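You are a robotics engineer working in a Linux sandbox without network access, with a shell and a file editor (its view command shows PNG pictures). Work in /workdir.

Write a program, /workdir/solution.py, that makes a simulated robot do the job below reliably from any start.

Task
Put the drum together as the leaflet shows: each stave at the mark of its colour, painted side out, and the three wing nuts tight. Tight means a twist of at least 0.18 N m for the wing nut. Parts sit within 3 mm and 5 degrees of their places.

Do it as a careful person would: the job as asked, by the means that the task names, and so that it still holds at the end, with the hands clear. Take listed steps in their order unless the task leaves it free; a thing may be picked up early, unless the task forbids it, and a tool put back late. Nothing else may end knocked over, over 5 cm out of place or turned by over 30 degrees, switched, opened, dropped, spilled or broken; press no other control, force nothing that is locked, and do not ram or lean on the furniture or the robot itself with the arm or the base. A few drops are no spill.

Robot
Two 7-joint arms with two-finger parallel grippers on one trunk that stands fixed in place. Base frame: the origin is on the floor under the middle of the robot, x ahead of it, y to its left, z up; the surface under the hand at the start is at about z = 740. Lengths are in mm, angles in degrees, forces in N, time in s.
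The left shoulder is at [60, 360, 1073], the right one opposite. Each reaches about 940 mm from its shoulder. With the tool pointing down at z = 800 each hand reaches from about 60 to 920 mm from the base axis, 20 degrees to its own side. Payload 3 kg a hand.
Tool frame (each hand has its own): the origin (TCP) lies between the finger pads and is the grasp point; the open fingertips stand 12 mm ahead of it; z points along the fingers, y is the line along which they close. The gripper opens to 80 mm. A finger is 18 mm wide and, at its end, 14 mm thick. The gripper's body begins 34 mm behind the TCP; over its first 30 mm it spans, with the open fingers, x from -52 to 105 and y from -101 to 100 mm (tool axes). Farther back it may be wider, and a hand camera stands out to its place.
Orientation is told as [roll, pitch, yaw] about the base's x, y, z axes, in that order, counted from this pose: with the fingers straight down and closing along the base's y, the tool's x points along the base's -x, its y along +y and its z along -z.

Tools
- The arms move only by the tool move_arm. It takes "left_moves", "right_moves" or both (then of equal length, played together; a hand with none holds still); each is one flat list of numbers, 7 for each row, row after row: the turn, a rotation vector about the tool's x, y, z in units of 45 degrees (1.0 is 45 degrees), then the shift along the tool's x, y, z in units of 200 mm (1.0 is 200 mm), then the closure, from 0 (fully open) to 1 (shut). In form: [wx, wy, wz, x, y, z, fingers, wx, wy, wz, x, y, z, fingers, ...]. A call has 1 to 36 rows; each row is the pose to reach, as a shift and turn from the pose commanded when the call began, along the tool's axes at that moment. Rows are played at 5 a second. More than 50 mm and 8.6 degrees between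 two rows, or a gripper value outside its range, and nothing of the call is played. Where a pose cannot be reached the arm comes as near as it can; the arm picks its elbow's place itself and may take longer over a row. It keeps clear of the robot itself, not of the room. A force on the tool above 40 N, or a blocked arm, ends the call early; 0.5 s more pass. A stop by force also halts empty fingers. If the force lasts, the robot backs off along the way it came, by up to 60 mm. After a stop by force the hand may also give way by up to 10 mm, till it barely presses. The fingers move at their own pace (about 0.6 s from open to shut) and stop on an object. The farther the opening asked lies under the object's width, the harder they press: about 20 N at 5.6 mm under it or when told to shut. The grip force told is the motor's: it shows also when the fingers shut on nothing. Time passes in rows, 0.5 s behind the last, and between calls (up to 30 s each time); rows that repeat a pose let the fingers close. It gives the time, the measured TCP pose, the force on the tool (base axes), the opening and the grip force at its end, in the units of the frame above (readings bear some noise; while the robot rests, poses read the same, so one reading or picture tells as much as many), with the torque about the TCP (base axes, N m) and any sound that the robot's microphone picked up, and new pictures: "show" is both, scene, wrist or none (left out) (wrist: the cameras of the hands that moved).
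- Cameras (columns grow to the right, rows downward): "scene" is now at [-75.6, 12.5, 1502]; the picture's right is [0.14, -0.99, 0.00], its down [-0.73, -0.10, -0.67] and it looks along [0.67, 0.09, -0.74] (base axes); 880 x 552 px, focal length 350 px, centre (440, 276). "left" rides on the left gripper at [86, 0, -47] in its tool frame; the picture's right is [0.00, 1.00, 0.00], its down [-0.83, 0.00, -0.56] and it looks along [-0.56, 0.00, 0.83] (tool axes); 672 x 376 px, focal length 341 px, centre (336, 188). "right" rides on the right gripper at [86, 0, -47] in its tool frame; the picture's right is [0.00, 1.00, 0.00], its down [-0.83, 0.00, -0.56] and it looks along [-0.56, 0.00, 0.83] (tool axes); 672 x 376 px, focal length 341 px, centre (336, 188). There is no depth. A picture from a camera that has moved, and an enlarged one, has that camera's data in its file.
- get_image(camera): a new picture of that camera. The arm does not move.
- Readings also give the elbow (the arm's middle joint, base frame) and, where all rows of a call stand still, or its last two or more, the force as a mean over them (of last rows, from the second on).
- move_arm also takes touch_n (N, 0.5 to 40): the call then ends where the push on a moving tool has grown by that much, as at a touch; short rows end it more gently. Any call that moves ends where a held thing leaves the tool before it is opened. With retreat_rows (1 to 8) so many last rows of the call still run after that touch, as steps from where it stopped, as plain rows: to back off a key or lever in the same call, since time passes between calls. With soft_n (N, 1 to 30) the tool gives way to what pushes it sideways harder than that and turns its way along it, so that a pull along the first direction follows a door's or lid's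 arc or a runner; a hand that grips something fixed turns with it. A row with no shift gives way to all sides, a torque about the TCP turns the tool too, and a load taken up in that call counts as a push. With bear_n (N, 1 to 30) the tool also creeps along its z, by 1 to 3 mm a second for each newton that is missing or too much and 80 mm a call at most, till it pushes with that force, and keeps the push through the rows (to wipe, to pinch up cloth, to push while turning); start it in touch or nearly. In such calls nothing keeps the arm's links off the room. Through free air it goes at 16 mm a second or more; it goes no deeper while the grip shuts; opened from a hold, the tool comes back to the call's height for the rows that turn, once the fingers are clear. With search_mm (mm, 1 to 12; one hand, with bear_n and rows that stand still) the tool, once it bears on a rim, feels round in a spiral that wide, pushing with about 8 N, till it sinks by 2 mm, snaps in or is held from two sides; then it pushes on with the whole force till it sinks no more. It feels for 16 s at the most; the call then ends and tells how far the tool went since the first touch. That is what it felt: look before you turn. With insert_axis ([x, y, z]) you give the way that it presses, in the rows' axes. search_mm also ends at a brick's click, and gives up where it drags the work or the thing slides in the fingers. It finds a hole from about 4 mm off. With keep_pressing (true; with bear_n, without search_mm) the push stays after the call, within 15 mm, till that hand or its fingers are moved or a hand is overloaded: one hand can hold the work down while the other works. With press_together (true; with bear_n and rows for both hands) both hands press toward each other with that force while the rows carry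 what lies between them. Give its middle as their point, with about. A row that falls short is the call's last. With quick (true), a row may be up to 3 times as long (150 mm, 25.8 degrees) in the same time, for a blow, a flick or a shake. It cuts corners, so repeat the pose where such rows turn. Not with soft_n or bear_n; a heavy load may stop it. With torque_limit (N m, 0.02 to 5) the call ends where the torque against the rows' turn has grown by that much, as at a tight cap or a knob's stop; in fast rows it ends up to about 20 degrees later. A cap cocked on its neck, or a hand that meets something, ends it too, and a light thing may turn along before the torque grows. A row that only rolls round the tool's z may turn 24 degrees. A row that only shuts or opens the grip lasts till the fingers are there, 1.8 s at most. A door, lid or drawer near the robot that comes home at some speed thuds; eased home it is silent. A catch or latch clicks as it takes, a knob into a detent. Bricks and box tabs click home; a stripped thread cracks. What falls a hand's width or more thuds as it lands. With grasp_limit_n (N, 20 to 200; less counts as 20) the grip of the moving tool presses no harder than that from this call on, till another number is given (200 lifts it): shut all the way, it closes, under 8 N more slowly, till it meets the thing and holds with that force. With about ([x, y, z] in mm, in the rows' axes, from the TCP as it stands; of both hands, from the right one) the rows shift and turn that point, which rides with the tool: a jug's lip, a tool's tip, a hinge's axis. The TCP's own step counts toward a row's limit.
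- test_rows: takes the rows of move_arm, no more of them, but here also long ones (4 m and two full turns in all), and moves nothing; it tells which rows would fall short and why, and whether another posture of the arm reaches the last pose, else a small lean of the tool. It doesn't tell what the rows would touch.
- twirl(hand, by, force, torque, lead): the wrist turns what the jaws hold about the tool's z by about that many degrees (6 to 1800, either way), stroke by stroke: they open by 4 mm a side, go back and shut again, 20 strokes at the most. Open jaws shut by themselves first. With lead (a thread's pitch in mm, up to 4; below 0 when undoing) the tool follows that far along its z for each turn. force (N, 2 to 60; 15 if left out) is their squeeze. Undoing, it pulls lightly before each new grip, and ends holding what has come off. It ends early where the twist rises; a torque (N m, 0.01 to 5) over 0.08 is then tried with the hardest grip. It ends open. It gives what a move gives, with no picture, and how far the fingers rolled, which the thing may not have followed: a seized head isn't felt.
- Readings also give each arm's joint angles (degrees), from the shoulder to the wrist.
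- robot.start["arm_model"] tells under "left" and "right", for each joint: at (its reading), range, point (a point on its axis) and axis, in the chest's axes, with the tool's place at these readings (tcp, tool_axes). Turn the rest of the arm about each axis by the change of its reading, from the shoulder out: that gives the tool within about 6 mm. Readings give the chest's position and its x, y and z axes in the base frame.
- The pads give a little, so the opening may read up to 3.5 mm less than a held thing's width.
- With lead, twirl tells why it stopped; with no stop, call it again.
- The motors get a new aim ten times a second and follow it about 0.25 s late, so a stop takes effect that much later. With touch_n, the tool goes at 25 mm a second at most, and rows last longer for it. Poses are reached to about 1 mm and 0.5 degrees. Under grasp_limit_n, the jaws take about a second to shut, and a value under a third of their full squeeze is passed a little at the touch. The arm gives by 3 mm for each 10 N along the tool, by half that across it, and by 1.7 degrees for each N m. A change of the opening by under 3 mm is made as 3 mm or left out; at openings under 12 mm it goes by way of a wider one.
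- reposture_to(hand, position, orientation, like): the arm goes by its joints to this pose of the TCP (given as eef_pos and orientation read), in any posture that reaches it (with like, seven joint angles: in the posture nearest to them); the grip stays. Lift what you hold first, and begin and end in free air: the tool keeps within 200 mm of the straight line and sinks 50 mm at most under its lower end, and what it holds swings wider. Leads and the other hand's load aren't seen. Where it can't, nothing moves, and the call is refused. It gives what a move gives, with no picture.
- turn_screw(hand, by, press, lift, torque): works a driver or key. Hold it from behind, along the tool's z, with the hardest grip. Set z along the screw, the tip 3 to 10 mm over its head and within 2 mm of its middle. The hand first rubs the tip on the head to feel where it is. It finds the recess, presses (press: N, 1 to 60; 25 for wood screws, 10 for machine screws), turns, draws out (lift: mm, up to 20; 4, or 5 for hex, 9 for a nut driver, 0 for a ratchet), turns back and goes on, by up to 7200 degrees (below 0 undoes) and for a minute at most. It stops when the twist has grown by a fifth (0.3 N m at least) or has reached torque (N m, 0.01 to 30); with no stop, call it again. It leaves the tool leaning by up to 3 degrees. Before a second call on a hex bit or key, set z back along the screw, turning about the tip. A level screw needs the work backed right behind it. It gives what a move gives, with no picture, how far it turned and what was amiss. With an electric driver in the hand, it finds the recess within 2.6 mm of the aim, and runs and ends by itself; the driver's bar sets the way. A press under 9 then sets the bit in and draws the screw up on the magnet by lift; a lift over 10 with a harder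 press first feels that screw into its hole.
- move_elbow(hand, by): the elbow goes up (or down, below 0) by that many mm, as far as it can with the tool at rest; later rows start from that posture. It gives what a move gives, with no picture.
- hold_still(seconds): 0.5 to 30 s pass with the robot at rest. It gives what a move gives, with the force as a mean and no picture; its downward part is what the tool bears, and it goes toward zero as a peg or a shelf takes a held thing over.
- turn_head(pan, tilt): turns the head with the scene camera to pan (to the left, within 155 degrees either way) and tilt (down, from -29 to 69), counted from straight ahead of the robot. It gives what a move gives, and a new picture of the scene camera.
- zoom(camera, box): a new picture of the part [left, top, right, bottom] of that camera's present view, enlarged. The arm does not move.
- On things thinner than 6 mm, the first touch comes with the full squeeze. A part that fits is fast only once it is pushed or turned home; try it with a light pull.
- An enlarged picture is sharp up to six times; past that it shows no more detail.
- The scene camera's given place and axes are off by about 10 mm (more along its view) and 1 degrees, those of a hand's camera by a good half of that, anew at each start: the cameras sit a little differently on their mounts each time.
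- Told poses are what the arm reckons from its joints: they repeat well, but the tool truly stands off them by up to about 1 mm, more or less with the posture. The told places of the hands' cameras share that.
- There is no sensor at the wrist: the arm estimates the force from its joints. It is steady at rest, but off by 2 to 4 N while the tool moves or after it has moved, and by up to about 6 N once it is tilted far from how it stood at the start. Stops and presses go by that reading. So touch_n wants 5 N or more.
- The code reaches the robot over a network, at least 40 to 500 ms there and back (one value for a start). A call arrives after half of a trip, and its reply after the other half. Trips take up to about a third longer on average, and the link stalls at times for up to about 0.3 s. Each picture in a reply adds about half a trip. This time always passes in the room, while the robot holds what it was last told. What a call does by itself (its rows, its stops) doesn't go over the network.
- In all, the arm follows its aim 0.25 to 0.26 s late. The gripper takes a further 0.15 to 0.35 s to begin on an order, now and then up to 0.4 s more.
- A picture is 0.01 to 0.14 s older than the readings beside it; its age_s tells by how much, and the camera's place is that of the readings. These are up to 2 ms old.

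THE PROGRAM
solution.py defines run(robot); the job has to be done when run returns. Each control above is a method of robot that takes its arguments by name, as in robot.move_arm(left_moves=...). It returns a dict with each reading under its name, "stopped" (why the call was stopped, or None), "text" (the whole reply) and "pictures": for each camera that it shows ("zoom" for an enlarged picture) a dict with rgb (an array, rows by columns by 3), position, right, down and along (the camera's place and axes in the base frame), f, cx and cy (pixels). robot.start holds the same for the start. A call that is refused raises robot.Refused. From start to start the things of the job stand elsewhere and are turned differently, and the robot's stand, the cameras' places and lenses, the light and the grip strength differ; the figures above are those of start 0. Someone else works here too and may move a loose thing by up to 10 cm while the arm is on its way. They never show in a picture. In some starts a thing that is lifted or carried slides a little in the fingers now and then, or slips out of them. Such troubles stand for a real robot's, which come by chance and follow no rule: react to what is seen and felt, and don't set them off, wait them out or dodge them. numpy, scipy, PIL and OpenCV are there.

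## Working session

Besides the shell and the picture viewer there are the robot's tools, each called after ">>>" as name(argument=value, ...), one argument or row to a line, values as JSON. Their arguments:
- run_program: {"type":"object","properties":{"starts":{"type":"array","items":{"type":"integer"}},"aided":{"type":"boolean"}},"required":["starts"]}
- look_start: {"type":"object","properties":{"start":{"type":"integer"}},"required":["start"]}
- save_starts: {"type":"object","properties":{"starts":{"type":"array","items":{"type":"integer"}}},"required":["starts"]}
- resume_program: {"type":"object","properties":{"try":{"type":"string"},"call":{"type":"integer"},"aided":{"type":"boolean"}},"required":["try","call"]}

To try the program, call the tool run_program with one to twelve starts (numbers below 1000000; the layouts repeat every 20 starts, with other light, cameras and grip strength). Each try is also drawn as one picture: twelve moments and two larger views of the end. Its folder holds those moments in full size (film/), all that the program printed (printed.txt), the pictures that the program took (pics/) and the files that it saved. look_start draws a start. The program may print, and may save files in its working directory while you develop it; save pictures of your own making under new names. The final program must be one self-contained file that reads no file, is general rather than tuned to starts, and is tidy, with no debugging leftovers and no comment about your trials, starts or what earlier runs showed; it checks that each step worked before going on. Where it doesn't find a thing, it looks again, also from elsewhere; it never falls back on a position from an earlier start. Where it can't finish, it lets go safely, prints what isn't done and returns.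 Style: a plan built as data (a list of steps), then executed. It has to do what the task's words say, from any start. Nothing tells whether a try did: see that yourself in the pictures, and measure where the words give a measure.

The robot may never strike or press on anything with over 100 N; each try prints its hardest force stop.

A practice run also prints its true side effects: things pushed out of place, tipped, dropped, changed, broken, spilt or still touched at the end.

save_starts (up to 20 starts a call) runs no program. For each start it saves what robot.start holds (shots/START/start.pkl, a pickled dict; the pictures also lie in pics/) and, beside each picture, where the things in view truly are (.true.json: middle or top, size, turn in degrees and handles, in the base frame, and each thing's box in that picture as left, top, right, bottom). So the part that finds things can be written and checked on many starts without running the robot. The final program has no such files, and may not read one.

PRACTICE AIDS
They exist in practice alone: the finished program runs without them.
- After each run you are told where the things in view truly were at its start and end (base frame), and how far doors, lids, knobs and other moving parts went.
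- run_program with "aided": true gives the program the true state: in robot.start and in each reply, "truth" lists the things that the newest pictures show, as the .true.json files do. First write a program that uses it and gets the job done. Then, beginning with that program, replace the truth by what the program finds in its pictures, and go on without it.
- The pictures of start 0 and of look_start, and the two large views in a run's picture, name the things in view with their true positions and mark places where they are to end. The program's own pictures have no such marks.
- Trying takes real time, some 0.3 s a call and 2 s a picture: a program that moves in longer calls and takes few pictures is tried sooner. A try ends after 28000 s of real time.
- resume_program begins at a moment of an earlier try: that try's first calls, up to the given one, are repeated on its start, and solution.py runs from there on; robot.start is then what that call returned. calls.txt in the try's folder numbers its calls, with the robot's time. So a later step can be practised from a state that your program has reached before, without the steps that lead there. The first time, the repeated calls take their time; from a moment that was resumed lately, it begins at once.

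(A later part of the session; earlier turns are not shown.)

View /workdir/v/a.png

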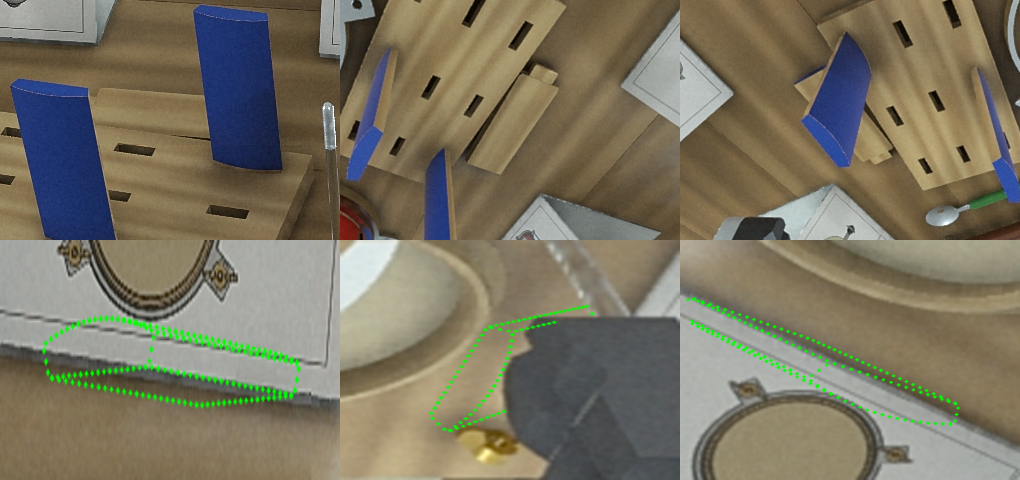

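```bash
cd /workdir && wc -l src/*.py && diff -rq src src_043; cat src/a_geom.py src/b_shapes.py
```

```text
   116 src/a_geom.py
   149 src/b_shapes.py
   345 src/c_vision.py
   290 src/d_arm.py
   170 src/e_find.py
   312 src/f_bench.py
   363 src/g_moves.py
   421 src/h_work.py
  2166 total
"""Puts the drum together: staves, bearing ring, head, hoop, buffers and wing nuts.

Every part has a model of its edges, which is fitted to the pictures of the scene camera and of
the hands' cameras. Lengths are in mm and angles in degrees; a pose is a 4 x 4 matrix.
"""
import contextlib
import itertools

import cv2
import numpy as np
from scipy import ndimage
from scipy.optimize import least_squares
from scipy.spatial import cKDTree
from scipy.spatial.transform import Rotation

# ---------------------------------------------------------------- geometry

X, Y, Z = np.eye(3)
FINGERS_DOWN = np.diag([-1.0, 1.0, -1.0])
HANDS = ("left", "right")


class Trouble(Exception):
    """A step did not go as it should."""


def other(hand):
    return HANDS[hand == "left"]


def unit(v):
    v = np.asarray(v, float)
    return v / np.maximum(np.linalg.norm(v, axis=-1, keepdims=True), 1e-12)


def norm(v):
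    return float(np.linalg.norm(v))


def turn(vector):
    return Rotation.from_rotvec(vector, degrees=True).as_matrix()


def turn_of(matrix):
    return Rotation.from_matrix(matrix[:3, :3]).as_rotvec(degrees=True)


def pose(place=(0, 0, 0), axes=np.eye(3)):
    place, axes = np.asarray(place, float), np.asarray(axes, float)
    out = np.zeros(np.broadcast_shapes(place.shape[:-1], axes.shape[:-2]) + (4, 4))
    out[..., :3, :3], out[..., :3, 3], out[..., 3, 3] = axes, place, 1
    return out


def shift(x=0.0, y=0.0, z=0.0):
    return pose([x, y, z])


def spin(axis, angle):
    return pose(axes=turn(np.multiply.outer(angle, axis)))


def inv(frame):
    return np.linalg.inv(frame)


def apply(frame, points):
    return np.asarray(points, float) @ frame[:3, :3].T + frame[:3, 3]


def at(frame):
    return frame[..., :3, 3]


def heading(v):
    return float(np.degrees(np.arctan2(v[1], v[0])))


def angle(a, b):
    return float(np.degrees(np.arccos(np.clip(unit(a) @ unit(b), -1, 1))))


def wrap(degrees, period=360):
    return (degrees + period / 2) % period - period / 2


def polar(r, degrees, z=0.0):
    a = np.radians(degrees)
    return np.stack(np.broadcast_arrays(r * np.cos(a), r * np.sin(a), float(z)), -1)


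def swing(a, b):
    """The shortest turn that takes direction a to direction b, as a rotation vector."""
    return unit(np.cross(a, b)) * angle(a, b)


def level(frame):
    """The frame with its z set upright."""
    return pose(at(frame), turn(swing(frame[:3, 2], Z)) @ frame[:3, :3])


def span(reach, step):
    n = int(round(reach / step))
    return np.arange(-n, n + 1) * float(step)


def grid(*axes):
    return np.stack(np.meshgrid(*[np.atleast_1d(a) for a in axes], indexing="ij"), -1).reshape(-1, len(axes))


def varied(frame, pivot, offsets):
    """The frame, shifted and turned by each row of offsets in the axes of pivot."""
    offsets = np.asarray(offsets, float)
    return pivot @ pose(offsets[..., :3], turn(offsets[..., 3:])) @ inv(pivot) @ frame


# ---------------------------------------------------------------- shapes


class Shape:
    """Edges to look for, convex solids that hide what is behind them, and points on the surface.

    An edge sample holds its point, its direction and the normals of the two faces that meet there.
    A smooth one shows only as an outline.
    """

    def __init__(self, edges=(), smooth=(), solids=(), cloud=()):
        self.edges = np.reshape(edges, (-1, 4, 3))
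        self.smooth = np.array(smooth, bool)
        self.solids = list(solids)
        self.cloud = np.reshape(cloud, (-1, 3))

    def __add__(self, other):
        return Shape(np.concatenate([self.edges, other.edges]), np.concatenate([self.smooth, other.smooth]),
                     self.solids + other.solids, np.concatenate([self.cloud, other.cloud]))

    def moved(self, frame):
        edges = self.edges @ frame[:3, :3].T
        edges[:, 0] += at(frame)
        return Shape(edges, self.smooth, [s @ inv(frame) for s in self.solids], apply(frame, self.cloud))

    def around(self, count):
        return sum((self.moved(spin(Z, 360 * k / count)) for k in range(count)), Shape())

    def where(self, test):
        keep = test(*self.edges[:, 0].T)
        return Shape(self.edges[keep], self.smooth[keep], self.solids, self.cloud)

    def unseen(self):
        return Shape(solids=self.solids, cloud=self.cloud)


def line(a, b, first, second, step, smooth=False):
    a, b = np.asarray(a, float), np.asarray(b, float)
    n = max(1, int(round(norm(b - a) / step)))
    points = a + (b - a) * (np.arange(n)[:, None] + 0.5) / n
    return Shape(np.stack(np.broadcast_arrays(points, unit(b - a), first, second), 1), [smooth] * n)


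def prism(corners, low, high, step=4.0, hollow=False):
    """An upright prism over a convex outline that runs anticlockwise, or a hole of that form."""
    a = np.column_stack([np.asarray(corners, float)[:, :2], np.zeros(len(corners))])
    b = np.roll(a, -1, 0)
    normals = unit(np.cross(b - a, Z)) * (-1 if hollow else 1)
    shape = Shape()
    for p, q, n, before in zip(a, b, normals, np.roll(normals, 1, 0)):
        shape += line(p + high * Z, q + high * Z, Z, n, step) + line(p + low * Z, q + low * Z, -Z, n, step)
        shape += line(p + low * Z, p + high * Z, before, n, max(step, (high - low) / 24), angle(before, n) < 20)
    if not hollow:
        sides = np.column_stack([normals, -(normals * a).sum(1)])
        shape.solids = [np.vstack([sides, [0, 0, 1, -high], [0, 0, -1, low]])]
        rim = np.concatenate([np.linspace(p, q, int(norm(q - p) / 8) + 1, endpoint=False) for p, q in zip(a, b)])
        rim = rim[np.unique(np.round(rim / 4), axis=0, return_index=True)[1]]
        shape.cloud = np.concatenate([rim + z * Z for z in np.linspace(low, high, int((high - low) / 8) + 2)])
    return shape


def box(xs, ys, zs, step=4.0):
    (x0, x1), (y0, y1) = sorted(xs), sorted(ys)
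    return prism([(x0, y0), (x1, y0), (x1, y1), (x0, y1)], *zs, step=step)


def cylinder(r, low, high, step=4.0, hollow=False):
    n = int(np.clip(2.4 * r, 24, 120))
    return prism(polar(r / np.cos(np.pi / n), np.arange(n) * 360 / n), low, high, step, hollow)


def tube(inner, outer, low, high, step=4.0):
    shape = cylinder(outer, low, high, step) + cylinder(inner, low, high, step, hollow=True)
    radii = np.array([1.01 * inner, outer, outer, 1.01 * inner])
    sectors = prism(polar(radii, [-7.5, -7.5, 7.5, 7.5]), low, high).unseen().around(24)
    shape.solids = sectors.solids
    shape.cloud = np.concatenate([shape.cloud, shape.cloud * [inner / outer, inner / outer, 1]])
    return shape


def drawn(points, step=3.0):
    """A line drawn on a level face."""
    return sum((line(a, b, Z, Z, step) for a, b in zip(points[:-1], points[1:])), Shape())


BASE_HEIGHT, SLOT_RADIUS, ROD_RADIUS, ROD_HEIGHT = 26.4, 63.35, 99.0, 200.0
STAVE_LENGTH, TENON, PITCH = 120.0, 12.0, 1.0
THREAD = cylinder(3, -30, -0.9, 1.2).where(lambda x, y, z: z > -29.9)
RACK_HEIGHT, RACK_PLACES = 20.0, grid([-78, 0, 78], [-46, 0, 46])


def base_shape():
    """Origin on the table under the axis, x toward a rod."""
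    top = BASE_HEIGHT
    slot = drawn([[59.9, -12, top], [66.8, -12, top], [66.8, 12, top], [59.9, 12, top], [59.9, -12, top]])
    arc = np.linspace(-16.2, 16.2, 9)
    for inner, outer in (51.5, 58.2), (71.1, 79.2):
        slot += drawn(np.concatenate([polar(inner, arc, top), polar(outer, arc[::-1], top), polar(inner, arc[:1], top)]))
    ear = box((86, 110.8), (-12, 12), (4, 7.8), 2.5).where(lambda x, y, z: (x > 88) & (z > 7.7))
    rod = cylinder(2.7, 12, 170).where(lambda x, y, z: abs(z - 92) < 77) + THREAD.moved(shift(z=ROD_HEIGHT))
    body = cylinder(85, 0, 16).where(lambda x, y, z: z > 15.9) + tube(50, 80, 0, top).unseen()
    body += Shape(cloud=polar(65, span(180, 8), top))
    return slot.moved(spin(Z, 20)).around(9) + (ear + rod.moved(shift(ROD_RADIUS))).around(3) + body


def stave_shape():
    """Origin in the middle of the top end, z up along it, y out of the painted side."""
    outline = np.vstack([[[-20.9, 58, 0], [20.9, 58, 0]], polar(69, np.linspace(70.2, 109.8, 11))]) - [0, 63.5, 0]
    tenon = box((-11.5, 11.5), (-3.2, 2.8), (-STAVE_LENGTH - TENON, -STAVE_LENGTH), 2.5)
    return prism(outline, -STAVE_LENGTH, 0, 2.5) + tenon.where(lambda x, y, z: z < -STAVE_LENGTH - 1)


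def nut_shape():
    """Origin under the barrel, z along the thread, the wings along y."""
    outline = [(8.4, 2.7), (12, 4), (20, 14), (20, 21), (17, 24), (12, 23), (6, 11)]
    wing = prism(outline, -1.75, 1.75, 1.5).moved(pose(axes=np.column_stack([Y, Z, X])))
    return cylinder(8.5, 0, 11, 1.5) + cylinder(3.3, 0, 11, hollow=True).where(lambda x, y, z: abs(z - 5.5) > 5) \
        + wing.where(lambda x, y, z: (y > 8.7) | (z > 11.2)).around(2)


def hoop_shape():
    """Origin under the middle, x toward an ear."""
    ear = box((84, 111), (-12.5, 12.5), (13, 16), 2.5).where(lambda x, y, z: (x > 86) & (z > 15.9))
    hole = cylinder(3.8, 13, 16, hollow=True).where(lambda x, y, z: z > 15.9).moved(shift(ROD_RADIUS))
    wall = tube(79.7, 85.1, 0, 16).where(
        lambda x, y, z: (abs(wrap(np.degrees(np.arctan2(y, x)), 120)) > 9) | (np.hypot(x, y) < 82))
    return wall + (ear + hole).around(3)


def fingers_shape(opening):
    """The fingers in the tool's frame, with the edges that the hand's camera sees of them."""
    y = opening / 2
    finger = line([8.8, y + 1, 9.7], [8.8, y + 13, 9.7], X, X, 1)
    finger += line([8.8, y + 9.05, -6], [8.8, y + 9.05, 8.5], X, X, 0.7) + line([8.8, y + 14.05, -6], [8.8, y + 14.05, 7], X, X, 1)
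    finger += box((-8.8, 8.8), (y + 0.5, y + 14), (-7.3, 9.7)).unseen()
    finger += box((-10.5, 10.5), (y + 2, y + 24), (-34, -7.3)).unseen()
    return finger + finger.moved(pose(axes=np.diag([1.0, -1.0, 1.0])))


BASE, STAVE, NUT, HOOP = base_shape(), stave_shape(), nut_shape(), hoop_shape()
RING = tube(56.6, 78, 0, 21)
HEAD = tube(70.4, 76.5, 8.7, 22) + cylinder(86.3, 0, 8.7) + Shape(cloud=grid(span(48, 12), span(48, 12), 8.7))
BUFFER = cylinder(10, 0, 12, 1.5) + cylinder(3.5, 0, 12, hollow=True).where(lambda x, y, z: abs(z - 6) > 5.9)
RACK = box((-115, 115), (-62, 62), (0, RACK_HEIGHT), 6) + Shape(cloud=grid(span(108, 12), span(48, 12), RACK_HEIGHT))
FULL_RACK = sum((STAVE.moved(shift(*p, RACK_HEIGHT + STAVE_LENGTH)) for p in RACK_PLACES), RACK.unseen())
LEAFLET = box((0, 2), (-210, 210), (0, 297), 12).where(lambda x, y, z: x < 0.1).moved(shift(z=2) @ spin(Y, 30))
LEAFLET.cloud = apply(spin(Y, 30), grid(0, span(210, 15), np.arange(0, 301, 15)))
```

```bash
cd /workdir && cat src/c_vision.py
```

```text
# ---------------------------------------------------------------- vision

ROUND = ("ring", "head", "buffer")


class Body:
    """A thing with a shape. Its pose is in the base frame, or in the tool's frame while a hand holds it."""

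    def __init__(self, kind, shape, frame, hand=None):
        self.kind, self.shape, self.pose, self.hand = kind, shape, frame, hand
        self.colour, self.known, self.placed, self.covered = None, True, False, False

    @property
    def name(self):
        return f"{self.colour} {self.kind}" if self.colour else self.kind


class Mount:
    """How a camera truly sits, from where it is told to be and in its own axes."""

    def __init__(self, frame=np.eye(4)):
        self.pose = frame


class View:
    """A picture, with the poses of the tools, and the fingers and arms as they stood at its time."""

    def __init__(self, picture, mount, tools=None, fingers=(), arms=()):
        self.rgb = np.asarray(picture["rgb"])
        self.f, self.centre = float(picture["f"]), np.array([picture["cx"], picture["cy"]], float)
        u, _, v = np.linalg.svd(np.column_stack([picture[k] for k in ("right", "down", "along")]))
        self.told, self.mount, self.tools = pose(picture["position"], u @ v), mount, tools or {}
        self.fingers, self.arms = list(fingers), list(arms)
        self.size = np.array(self.rgb.shape[1::-1])
        self.image = cv2.GaussianBlur(np.sqrt(self.rgb.astype(np.float32) + 8) * 20, (0, 0), 0.6)
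        self.fields, self.explained = {}, None

    @property
    def pose(self):
        return self.told @ self.mount.pose

    def carrier(self, body):
        return self.tools[body.hand] if body.hand else np.eye(4)

    def pixels(self, local):
        return self.centre + self.f * local[..., :2] / np.maximum(local[..., 2:], 1)

    def project(self, points):
        return self.pixels(apply(inv(self.pose), points))

    def inside(self, pixels, margin=3):
        return ((pixels > margin) & (pixels < self.size - margin)).all(-1)

    def rays(self, pixels):
        flat = (np.asarray(pixels, float) - self.centre) / self.f
        return np.concatenate([flat, np.ones_like(flat[..., :1])], -1) @ self.pose[:3, :3].T

    def on_level(self, pixels, height):
        rays = self.rays(pixels)
        return at(self.pose) + rays * (height - self.pose[2, 3]) / np.minimum(rays[..., 2:], -1e-3)

    def scale(self, point):
        """Pixels to the mm at that point."""
        return self.f / max(apply(inv(self.pose), point)[2], 30)

    def read(self, image, pixels):
        spots = (np.clip(pixels, -9, 9000) - 0.5).astype(np.float32)
        return cv2.remap(image, spots[..., 0], spots[..., 1], cv2.INTER_LINEAR, borderMode=cv2.BORDER_REPLICATE)

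    def edge_map(self):
        """The picture's edges, with their direction as a doubled angle, so that clutter cancels."""
        slopes = [cv2.Sobel(cv2.GaussianBlur(self.image, (0, 0), 0.9), cv2.CV_16S, *order, scale=2) for order in ((1, 0), (0, 1))]
        xx, yy, xy = (np.einsum("ijk,ijk->ij", slopes[a], slopes[b], dtype=np.float32) / 768 for a, b in ((0, 0), (1, 1), (0, 1)))
        power = np.sqrt(xx + yy) + 1e-6
        floor = max(2.5 * float(np.median(power[::3, ::3])), 1.2)
        weight = (cv2.Canny(*slopes, 16 * floor, 24 * floor, L2gradient=True) > 0) * np.minimum(1, power / (2 * floor)) / power ** 2
        edges = np.dstack([(xx - yy) * weight, 2 * xy * weight])
        if self.explained is not None:
            edges[(edges * self.explained).sum(2) > 60 * np.hypot(edges[..., 0], edges[..., 1])] = 0
        return edges

    def field(self, blur):
        """Nearness to the edges."""
        blur = round(1.3 ** round(np.log(max(blur, 1)) / np.log(1.3)), 2)
        if blur not in self.fields:
            edges = self.fields[0] if self.fields else self.edge_map()
            field = cv2.GaussianBlur(edges, (0, 0), blur) * np.float32(2.5 * blur)
            field /= np.maximum(1, np.hypot(field[..., :1], field[..., 1:]))
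            self.fields = {**dict(list(self.fields.items())[-2:]), 0: edges, blur: field}
        return self.fields[blur]

    def agreement(self, points, blur):
        """How well each row of points, which lie along a straight line, runs along the picture's edges."""
        pixels = self.project(points)
        near = self.read(self.field(blur * self.scale(points[len(points) // 2, 0])), pixels)
        return ((near * doubled(pixels[:, -1:] - pixels[:, :1])).sum(2) * self.inside(pixels)).mean(1)

    def discount(self, bodies, others, width=1.2):
        """From now on, leaves out the picture's edges that lie within that width of these bodies' edges."""
        self.fields, self.explained = {}, np.zeros(self.rgb.shape[:2] + (2,), np.int8)
        for body in bodies:
            edges, frame = self.showing(body, others), self.carrier(body) @ body.pose
            ends = [self.project(apply(frame, edges[:, 0] + by * edges[:, 1])) for by in (-3, 3)]
            thickness = max(round(2 * width * self.scale(apply(frame, body.shape.cloud.mean(0)))), 2)
            for first, last, way in zip(*(np.int32(16 * end - 8).tolist() for end in ends), doubled(ends[1] - ends[0])):
                cv2.line(self.explained, first, last, (100 * way).tolist(), thickness, shift=4)

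    def hidden(self, points, bodies, own=None):
        """Which points lie behind the solids of these bodies or behind the robot."""
        eye, out = at(self.pose), np.zeros(len(points), bool)
        for body in list(bodies) + self.fingers + self.arms:
            if not body.shape.solids or not body.known or not len(points):
                continue
            back = inv(self.carrier(body) @ body.pose)
            planes = np.concatenate(body.shape.solids)
            first = np.cumsum([0] + [len(s) for s in body.shape.solids[:-1]])
            source = apply(back, eye)
            rays = apply(back, points) - source
            middle = body.shape.cloud.mean(0)
            size = np.linalg.norm(body.shape.cloud - middle, axis=1).max() + 3
            near = np.linalg.norm(np.cross(unit(rays), middle - source), axis=1) < size
            if near.any():
                room = -planes[:, 3] - planes[:, :3] @ source - (0.3 if body is own else 0)
                slope = rays[near] @ planes[:, :3].T
                reach = room / np.where(abs(slope) < 1e-9, 1e-9, slope)
                enter = np.maximum.reduceat(np.where(slope <= -1e-9, reach, 0), first, 1)
                leave = np.minimum.reduceat(np.where(slope > -1e-9, reach, 0.997), first, 1)
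                out[near] |= (np.maximum(enter, 0) < np.minimum(leave, 0.997)).any(1)
        return out

    def showing(self, body, others):
        """The body's edge samples that this view should show."""
        frame = self.carrier(body) @ body.pose
        edges = body.shape.edges
        keep = facing(edges, body.shape.smooth, apply(inv(frame), at(self.pose)))
        local = apply(inv(self.pose) @ frame, edges[:, 0])
        edges = edges[keep & self.inside(self.pixels(local)) & (local[:, 2] > 20)]
        blockers = [b for b in others if b is not body] + [body]
        return edges[~self.hidden(apply(frame, edges[:, 0]), blockers, body)]

    def colour(self, points, others=()):
        """The middling colour at those of the points that are in sight, or None."""
        pixels = self.project(points)
        pixels = pixels[self.inside(pixels) & ~self.hidden(points, others)]
        return np.median(self.read(self.rgb, pixels[None])[0], 0) if len(pixels) > 2 else None


def doubled(along):
    """The doubled angle of the normal to a way in the picture, as a unit vector."""
    u, v = np.moveaxis(unit(along), -1, 0)
    return np.stack([v * v - u * u, -2 * u * v], -1)


def facing(edges, smooth, eyes):
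    """Which edge samples can show from each eye, all in the shape's own frame."""
    first, second = (eyes @ edges[:, k].T > (edges[:, 0] * edges[:, k]).sum(1) for k in (2, 3))
    return np.where(smooth, first != second, first | second)


def tint(rgb):
    """Log ratios of red and of blue to green."""
    logs = np.log(np.asarray(rgb, np.float32) + 4)
    return logs[..., [0, 2]] - logs[..., 1:2]


PAINTS = {"red": (1.15, -0.2), "blue": (-0.35, 0.58), "white": (0.0, -0.06), "wood": (0.22, -0.42)}


def paint_map(rgb):
    """For each colour, the number of the paint that it is most like."""
    return np.linalg.norm(tint(rgb)[..., None, :] - np.array(list(PAINTS.values()), np.float32), axis=-1).argmin(-1)


def paint_of(rgb):
    return None if rgb is None else list(PAINTS)[paint_map(rgb)]


def scores(view, body, frames, blur, edges=None, most=160):
    """For each pose of the body, how well its edges lie on the picture's, from -1 to 1.

    Without edges, those are taken that face the camera in each pose.
    """
    world = view.carrier(body) @ frames
    free = edges is None
    if free:
        edges = body.shape.edges[~body.shape.smooth]
    edges = edges[np.random.default_rng(0).permutation(len(edges))[:most]].astype(np.float32)
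    out = np.zeros(len(frames))
    if len(edges) < 6:
        return out
    field = view.field(blur * view.scale(apply(world[len(world) // 2], edges[:, 0].mean(0))))
    for start in range(0, len(frames), 2000):
        local = (inv(view.pose) @ world[start:start + 2000]).astype(np.float32)
        points = local[:, :3, :3] @ edges[:, 0].T + local[:, :3, 3:]
        ways = local[:, :3, :3] @ edges[:, 1].T
        du, dv = (ways[:, k] * points[:, 2] - points[:, k] * ways[:, 2] for k in (0, 1))
        pixels = view.pixels(points.transpose(0, 2, 1))
        seen = facing(edges, False, at(inv(local))) if free else np.ones(du.shape, bool)
        use = seen & view.inside(pixels) & (points[:, 2] > 20)
        near = view.read(field, pixels)
        agree = (near[..., 0] * (dv * dv - du * du) - near[..., 1] * 2 * du * dv) / (du * du + dv * dv + 1e-6)
        out[start:start + 2000] = (agree * use).sum(1) / np.maximum(use.sum(1), 0.5 * seen.sum(1) + 1)
    return out


def peaks(frames, values, count, apart, points):
    """The best poses, leaving out those that carry the points to within apart of a better one."""
    spots = frames[:, :3, :3] @ np.transpose(points) + frames[:, :3, 3:]
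    values, out = values.copy(), []
    while len(out) < count and values.max() > 0:
        best = int(values.argmax())
        out.append(frames[best])
        values[np.linalg.norm(spots - spots[best], axis=1).max(1) < apart] = 0
    return out


def support(views, body, others):
    """How much of what should show of the body does show, up to 1; 0 where too little is in sight."""
    total = count = 0
    for view in views:
        edges = view.showing(body, others)
        total += len(edges) * scores(view, body, body.pose[None], 0.45, edges, 600)[0]
        count += len(edges)
    return total / max(count, 30)


def edge_candidates(view, body, edges, reach):
    """For each sample: its pixel, its normal, and the offsets and weights of the picture's edges along that."""
    frame = inv(view.pose) @ view.carrier(body) @ body.pose
    local = apply(frame, edges[:, 0])
    pixels = view.pixels(local)
    along = unit(view.pixels(local + 0.05 * edges[:, 1] @ frame[:3, :3].T) - pixels)
    across = along[:, ::-1] * [1, -1]
    reach = np.clip(reach * view.f / local[:, 2], 2, 30)
    steps = span(reach.max() + 3, 0.5)
    spots = pixels[:, None] + steps[:, None] * across[:, None]
    profile = sum(view.read(view.image, spots + k * along[:, None]) for k in (-2, -1, 0, 1, 2)) / 5
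    slope = np.linalg.norm(ndimage.gaussian_filter1d(profile, 1.4, axis=1, order=1, mode="nearest"), axis=2)
    before, here, after = slope[:, :-2], slope[:, 1:-1], slope[:, 2:]
    strength = here * ((here > before) & (here >= after) & (abs(steps[1:-1]) <= reach[:, None]))
    offset = steps[1:-1] + 0.25 * (before - after) / np.minimum(before - 2 * here + after, -1e-6)
    best = np.argsort(-strength, 1)[:, :4]
    strength, offset = np.take_along_axis(strength, best, 1), np.take_along_axis(offset, best, 1)
    if view.explained is not None:
        spots = np.clip(pixels[:, None] + np.clip(offset, -99, 99)[..., None] * across[:, None], 0, view.size - 1).astype(int)
        strength *= (view.explained[spots[..., 1], spots[..., 0]] * doubled(along)[:, None]).sum(2) < 60
    return pixels, across, offset, strength ** 2 / (strength ** 2 + 3.0 ** 2), reach


def fit(views, bodies, free, others=(), reaches=(3, 1.5, 0.8)):
    """Moves bodies and cameras till the bodies' edges lie on the pictures' edges.

    free maps each body or mount that may move to (pivot, spread): a frame in which it shifts and
    turns, and how far it is likely to along and about those axes. With no bodies, the fingers are fitted.
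    """
    things = list(free)
    first = [t.pose for t in things]
    spread = np.maximum(np.concatenate([free[t][1] for t in things]), 1e-4)
    state, others = np.zeros(len(spread)), list(dict.fromkeys(list(others) + list(bodies)))
    for reach in reaches:
        found = []
        for view in views:
            for body in bodies or view.fingers:
                edges = view.showing(body, others)
                if len(edges):
                    found.append((view, body, edges[:, 0], *edge_candidates(view, body, edges, reach)))
        for narrow in 0.5, 0.4, 0.3, 0.25:
            normal, pull = np.diag(spread ** -2.0), -state / spread ** 2
            for view, body, points, pixels, across, offset, weight, width in found:
                world = apply(view.carrier(body) @ body.pose, points)
                local = apply(inv(view.pose), world)
                miss = offset - ((view.pixels(local) - pixels) * across).sum(1)[:, None]
                sigma = np.maximum(narrow * width, 0.6)
                share = weight * np.exp(-0.5 * (miss / sigma[:, None]) ** 2)
                share /= share.sum(1, keepdims=True) + 0.15
                slope = np.column_stack([across, -(across * local[:, :2]).sum(1) / local[:, 2]]) * view.f / local[:, 2:]
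                slope = slope @ view.pose[:3, :3].T
                rows = np.zeros((len(points), len(state)))
                for thing, carrier, sign in (body, view.carrier(body), 1), (view.mount, view.told, -1):
                    if thing in free:
                        k = 6 * things.index(thing)
                        pivot = carrier @ free[thing][0]
                        lever = np.cross(world - apply(pivot, state[k:k + 3]), slope) * np.pi / 180
                        rows[:, k:k + 6] = sign * np.hstack([slope @ pivot[:3, :3], lever @ pivot[:3, :3]])
                trust = 1 / (1.5 + 0.1 * sigma ** 2)
                normal += rows.T @ (rows * (share.sum(1) * trust)[:, None])
                pull += rows.T @ ((share * miss).sum(1) * trust)
            state += np.linalg.solve(normal, pull)
            for k, thing in enumerate(things):
                thing.pose = varied(first[k], free[thing][0], state[6 * k:6 * k + 6])


def resting(shape, axes, floor):
    """The pose over the origin in which the shape, turned like this, touches the floor."""
    middle = axes @ shape.cloud.mean(0)
    return pose([-middle[0], -middle[1], floor - (shape.cloud @ axes[2]).min()], axes)


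def spread_out(rests, places, yaws):
    """Each of the poses in rests, turned about the upright by each yaw and moved to each place."""
    turned = (spin(Z, np.asarray(yaws, float))[:, None] @ np.reshape(rests, (1, -1, 4, 4))).reshape(-1, 4, 4)
    return (pose(np.column_stack([places[:, :2], np.zeros(len(places))]))[:, None] @ turned).reshape(-1, 4, 4)


def middle_of(body, frame=None):
    return apply(body.pose if frame is None else frame, body.shape.cloud.mean(0))


def landmarks(body):
    """Points that tell the body's poses apart, but for turns that leave it the same."""
    middle, size = body.shape.cloud.mean(0), np.ptp(body.shape.cloud, axis=0)
    ways = np.diag(size) / 2
    return middle + (ways[2:] * size[0] / size[2] if body.kind in ROUND else ways) * np.array([[[1]], [[-1]]])


def displacement(body, frame):
    """How far the body is from that pose, at the worst of its landmarks."""
    return float(np.linalg.norm(apply(body.pose, landmarks(body)) - apply(frame, landmarks(body)), axis=-1).max())


def sharpen(views, body, spread, others, reaches=(3, 1.5, 0.8)):
    """Fits one body about its middle and tells how well it then shows."""
    fit(views, [body], {body: (pose(middle_of(body)), spread)}, others, reaches)
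    return support(views, body, others)


def hunt(views, body, frames, step, turns, spread, others, count=4, nearby=False):
    """Tries the poses, which lie a step apart, refines the best and returns (support, pose), best first.

    With nearby, the poses are so near the body's present one that the same edges show.
    """
    corners = body.shape.cloud.mean(0) + np.diag(np.ptp(body.shape.cloud, axis=0)) / 2
    corners = corners if len(turns) > 1 else corners[2:]
    around = grid(span(step, step / 3), span(step, step / 3), 0, 0, 0, turns)
    edges = [view.showing(body, others) if nearby else None for view in views]
    found, before = [], body.pose
    coarse = sum(scores(v, body, frames, 0.55 * step, e) for v, e in zip(views, edges))
    for frame in peaks(frames, coarse, count, 2.5 * step, corners):
        near = varied(frame, pose(middle_of(body, frame)), around)
        body.pose = near[sum(scores(v, body, near, step / 4, e, 300) for v, e in zip(views, edges)).argmax()]
        found.append((sharpen(views, body, spread, others, (step / 2, step / 4, 0.8)), body.pose))
    body.pose = before
    return sorted(found, key=lambda f: -f[0])
```

```bash
cd /workdir && cat src/d_arm.py
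```

```text
# ---------------------------------------------------------------- arms

CAMERA = pose([86, 0, -47], np.column_stack([Y, [-0.827, 0, -0.562], [-0.562, 0, 0.827]]))
HAND_BOXES = np.array([[[-20, -102, -70], [20, 102, -34]], [[-32, -102, -110], [32, 102, -70]],
                       [[-52, -16, -84], [0, 16, -46]], [[70, -14, -90], [108, 14, -48]],
                       [[0, -20, -125], [95, 20, -72]], [[-46, -46, -190], [46, 46, -110]]], float)
HAND = sum((box(*corners.T).unseen() for corners in HAND_BOXES), Shape())


class Dropped(Trouble):
    """The held part has left the fingers."""


def downward(yaw):
    return turn(yaw * Z) @ FINGERS_DOWN


def backed(tool, by):
    return tool @ shift(z=-by)


def raised(frame, by):
    return shift(z=by) @ frame


def hand_boxes(opening):
    y = opening / 2
    fingers = np.array([[[-9, y, -8], [9, y + 14.5, 12]], [[-10.5, y, -34], [10.5, y + 26, -8]]])
    return np.concatenate([fingers, np.sort(fingers * [1, -1, 1], axis=1), HAND_BOXES])


def hand_gaps(tool, opening, cloud, floor):
    """How far each box of the hand is from the cloud or the floor; the first four are the fingers."""
    boxes = hand_boxes(opening)
    low = tool[2, 3] + (boxes * tool[2, :3]).min(1).sum(1) - floor
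    local = apply(inv(tool), cloud[abs(cloud - at(tool)).max(1) < 260])[:, None]
    outside = np.maximum(np.maximum(boxes[:, 0] - local, local - boxes[:, 1]), 0)
    return np.linalg.norm(outside, axis=2).min(0, initial=200), low


class Arm:
    """One arm's kinematics, as far as they are needed to judge reach and room."""

    def __init__(self, hand, start):
        model = start["arm_model"][hand]
        chest = pose(start["chest position"], np.transpose(start["chest axes"]))
        self.side = 1 if hand == "left" else -1
        self.zero, self.limits = np.array(model["at"], float), np.array(model["range"], float).T
        self.points, self.axes = apply(chest, model["point"]), unit(np.array(model["axis"]) @ chest[:3, :3].T)
        self.tool = chest @ pose(model["tcp"], Rotation.from_matrix(np.transpose(model["tool_axes"])).as_matrix())
        elbow, wrist, last = self.points[[3, 5, 6]]
        inward, back = -self.side * self.axes[5] * np.sign(self.axes[5, 1]), unit(elbow - wrist)
        self.balls = [(4, wrist + 75 * inward, 56), (4, wrist + 70 * inward + 70 * back, 50),
                      (4, wrist + 45 * inward + 140 * back, 50), (4, wrist + 220 * back, 62),
                      (4, wrist + 300 * back, 65), (3, elbow, 85), (5, wrist, 58),
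                      (5, (wrist + last) / 2, 55), (5, backed(self.tool, 215)[:3, 3], 55)]

    def links(self, joints):
        turns = turn(self.axes * (joints - self.zero)[:, None])
        moves = pose(self.points - np.einsum("kij,kj->ki", turns, self.points), turns)
        return np.array(list(itertools.accumulate(moves, np.matmul)))

    def solve(self, tool, joints, rounds=8):
        """Joint angles near the given ones that bring the tool there, or None."""
        joints = np.array(joints, float)
        for _ in range(rounds):
            links = self.links(joints)
            now = links[-1] @ self.tool
            error = np.r_[at(tool) - at(now), 4 * turn_of(tool @ inv(now))]
            if norm(error) < 0.5:
                return joints
            axes = np.einsum("kij,kj->ki", links[:, :3, :3], self.axes)
            points = np.einsum("kij,kj->ki", links[:, :3, :3], self.points) + at(links)
            slope = np.hstack([np.cross(axes, at(now) - points) * np.pi / 180, 4 * axes]).T
            step = slope.T @ np.linalg.solve(slope @ slope.T + 0.02 * np.eye(6), error)
            joints = np.clip(joints + step * min(1, 25 / abs(step).max()), self.limits[0] + 4, self.limits[1] - 4)
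        return None

    def posture(self, tool):
        """Joint angles for that pose with the elbow up, or None."""
        joints = self.zero.copy()
        for frame in self.between(self.tool, tool, 120, 30):
            joints[2] *= 0.5
            joints = self.solve(frame, joints, 14)
            if joints is None:
                break
        return joints

    def bearing(self, tool):
        return heading(at(backed(tool, 207)) - self.points[0]) - 45 * self.side

    def split(self, tool):
        """The tool's lean as a rotation vector, and its yaw counted within the last joint's range."""
        lean = swing(-Z, tool[:3, 2])
        middle = self.bearing(tool)
        return lean, middle + wrap(heading((turn(-lean) @ tool[:3, :3] @ FINGERS_DOWN)[:, 0]) - middle)

    def wrist(self, tool):
        """How far the last joint is from the middle of its range, about; turning a nut on makes it less."""
        return self.split(tool)[1] - self.bearing(tool)

    def stretch(self, tool):
        """How far the wrist is from the shoulder."""
        way = at(backed(tool, 207)) - self.points[0]
        along = way @ tool[:3, 2]
        return float(np.hypot(along, norm(way - along * tool[:3, 2]) - 88))

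    def between(self, start, end, step, turn_step):
        """Poses from just after start up to end."""
        (lean0, yaw0), (lean1, yaw1) = self.split(start), self.split(end)
        if norm(turn_of(inv(start) @ end)) < 30:
            yaw1 = yaw0 + wrap(yaw1 - yaw0)
        n = int(np.ceil(max(norm(at(end) - at(start)) / step, np.hypot(norm(lean1 - lean0), yaw1 - yaw0) / turn_step, 0.01)))
        return [pose(at(start) + t * (at(end) - at(start)), turn(lean0 + t * (lean1 - lean0)) @ downward(yaw0 + t * (yaw1 - yaw0)))
                for t in np.arange(1, n + 1) / n]

    def spheres(self, joints):
        links = self.links(joints)
        return np.array([apply(links[k], p) for k, p, _ in self.balls]), np.array([r for _, _, r in self.balls])

    def outline(self, joints):
        """The arm as a shape that hides things."""
        centres, radii = self.spheres(joints)
        ways = unit([w for w in itertools.product((-1, 0, 1), repeat=3) if any(w)])
        return Shape(solids=[np.column_stack([ways, -ways @ c - r]) for c, r in zip(centres, radii)],
                     cloud=centres[:, None] + 1.2 * radii[:, None, None] * ways)

    def gap(self, joints, tree, floor):
        centres, radii = self.spheres(joints)
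        return float((np.minimum(tree.query(centres)[0], centres[:, 2] - floor) - radii).min())


class Rig:
    """The robot: its readings, its moves and its pictures."""

    def __init__(self, robot):
        self.robot, self.reading = robot, robot.start
        self.arms = {hand: Arm(hand, robot.start) for hand in HANDS}
        self.mounts = {camera: Mount() for camera in HANDS + ("scene",)}
        self.closure = dict.fromkeys(HANDS, 0.0)
        self.held, self.grip = dict.fromkeys(HANDS), dict.fromkeys(HANDS, 0.0)
        self.wide = robot.start["pictures"]["scene"]

    def tool(self, hand):
        axes = Rotation.from_euler("xyz", self.reading[hand + "_orientation"], degrees=True).as_matrix()
        return pose(self.reading[hand + "_eef_pos"], axes @ FINGERS_DOWN)

    def opening(self, hand):
        return float(self.reading[hand + "_gripper_width"])

    def force(self, hand):
        return np.array(self.reading[hand + "_contact_force"], float)

    def moment(self, hand):
        return np.array(self.reading[hand + "_moment"], float)

    def joints(self, hand):
        return np.array(self.reading[hand + "_joint angles"], float)

    def where(self, body):
        return self.tool(body.hand) @ body.pose if body.hand else body.pose

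    def ask(self, control, **arguments):
        try:
            reply = getattr(self.robot, control)(**arguments)
        except self.robot.Refused as refusal:
            raise Trouble(f"{control} was refused: {refusal}") from None
        if "left_eef_pos" in reply:
            self.reading = reply
        return reply

    def play(self, hand, path, opening=None, **options):
        """Plays the poses as rows. Tells whether all of them were reached."""
        if opening is not None:
            self.closure[hand] = float(np.clip(1 - opening / 80, 0, 1))
        aim = self.tool(hand)
        while path:
            count = 1
            while count < min(36, len(path)) and norm(turn_of(inv(aim) @ path[count])) < 160:
                count += 1
            steps = [inv(aim) @ frame for frame in path[:count]]
            rows = [float(v) for s in steps for v in (*turn_of(s) / 45, *at(s) / 200, self.closure[hand])]
            reply = self.ask("move_arm", **{hand + "_moves": rows}, **options)
            self.feel_grip(hand, reply["stopped"] or "")
            if reply["stopped"] or "out of reach" in reply["text"]:
                return False
            aim, path = path[count - 1], path[count:]
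        return True

    def roll(self, hand, by, each, **options):
        """Turns the tool about its z, following a thread where it turns forward. Returns the turn and whether it was stopped."""
        start = self.tool(hand)
        angles = np.linspace(0, by, int(np.ceil(abs(by) / each)) + 1)[1:37]
        rows = [float(v) for a in angles for v in (0, 0, a / 45, 0, 0, PITCH * max(a, 0) / 360 / 200, self.closure[hand])]
        stopped = self.ask("move_arm", **{hand + "_moves": rows}, **options)["stopped"]
        self.feel_grip(hand, stopped or "")
        return by / 2 + wrap(heading((inv(start) @ self.tool(hand))[:, 0]) - by / 2), bool(stopped)

    def feel_grip(self, hand, stopped):
        part = self.held[hand]
        if part and ("left the tool" in stopped or self.opening(hand) < 0.6 * self.grip[hand]):
            self.release(hand).known = False
            raise Dropped(f"the {part.name} slipped from the fingers")

    def take(self, hand, part):
        part.pose, part.hand = inv(self.tool(hand)) @ self.where(part), hand
        self.held[hand], self.grip[hand] = part, self.opening(hand)

    def release(self, hand):
        part = self.held[hand]
        part.pose, part.hand, self.held[hand] = self.where(part), None, None
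        return part

    def path(self, hand, stops, step=35.0, turn_step=8.0):
        out = [self.tool(hand)]
        for stop in stops:
            out += self.arms[hand].between(out[-1], stop, step, turn_step)
        return out[1:]

    def move(self, hand, *stops, step=35.0, opening=None, **options):
        """Goes through the poses by straight lines, and has to arrive."""
        path = self.path(hand, stops, step)
        if not self.play(hand, path + path[-1:], opening, **options):
            raise Trouble(f"the {hand} arm fell short: {self.reading['stopped'] or 'out of reach'}")

    def feel_way(self, hand, goal, step=2.0, touch=7.0):
        """Goes slowly toward the pose till something is touched. Returns the way that is left."""
        self.play(hand, self.path(hand, [goal], step, 3), touch_n=touch)
        return norm(at(goal) - at(self.tool(hand)))

    def set_fingers(self, hand, opening):
        self.play(hand, [self.tool(hand)] * 2, opening)
        return self.opening(hand)

    def settle(self, hand, goal, points, within=0.3, back=Z):
        """Comes up to the pose, again if need be, till the points (in the tool's frame) stand right across the way."""
        for _ in range(4):
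            self.move(hand, pose(7 * back) @ goal, goal, step=7)
            miss = apply(self.tool(hand), points) - apply(goal, points)
            if np.linalg.norm(np.cross(miss, back), axis=-1).max() < within:
                break

    def view(self, picture, camera):
        fingers = [Body("fingers", fingers_shape(self.opening(hand)), np.eye(4), hand) for hand in HANDS]
        others = [hand for hand in HANDS if hand != camera]
        arms = [Body("hand", HAND, np.eye(4), hand) for hand in others]
        arms += [Body("arm", self.arms[hand].outline(self.joints(hand)), np.eye(4)) for hand in others]
        return View(picture, self.mounts[camera], {hand: self.tool(hand) for hand in HANDS}, fingers, arms)

    def look(self, hand):
        return self.view(self.ask("get_image", camera=hand)["pictures"][hand], hand)

    def look_wide(self):
        self.wide = self.ask("get_image", camera="scene")["pictures"]["scene"]
        return self.view(self.wide, "scene")

    def swivel(self, hand):
        """How far the elbow has wandered round from its usual place."""
        return abs(self.joints(hand)[2])

    def unwind(self, hand):
        like = self.arms[hand].posture(self.tool(hand))
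        self.ask("reposture_to", hand=hand, position=self.reading[hand + "_eef_pos"],
                 orientation=self.reading[hand + "_orientation"], like=[float(v) for v in like])

    def turn_head(self, pan, tilt):
        self.ask("turn_head", pan=float(pan), tilt=float(tilt))

    def enlarged(self, corner, size):
        bounds = [float(v) for v in (*corner, *(corner + size))]
        return self.ask("zoom", camera="scene", box=bounds)["pictures"]["zoom"]

    def look_at(self, points):
        """An enlarged picture of the scene camera that shows the points."""
        whole = View(self.wide, self.mounts["scene"])
        pixels = whole.project(points)
        size = whole.size * np.clip(((np.ptp(pixels, axis=0) + 12) / whole.size).max(), 1 / 6, 1)
        corner = np.clip((pixels.min(0) + pixels.max(0) - size) / 2, 0, whole.size - size)
        return self.view(self.enlarged(corner, size), "scene")

    def look_over(self, points, factor=4):
        """The same, put together from several pictures that are each enlarged by the factor."""
        whole = View(self.wide, self.mounts["scene"])
        pixels, size = np.clip(whole.project(points), 0, whole.size), whole.size // factor
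        counts = np.ceil(np.ptp(pixels, axis=0) / size).astype(int)
        corner = np.clip(np.round((pixels.min(0) + pixels.max(0) - counts * size) / 2), 0, whole.size - counts * size)
        tiles = [[self.enlarged(corner + size * [i, j], size) for i in range(counts[0])] for j in range(counts[1])]
        return self.view(dict(tiles[0][0], rgb=np.vstack([np.hstack([t["rgb"] for t in row]) for row in tiles])), "scene")
```

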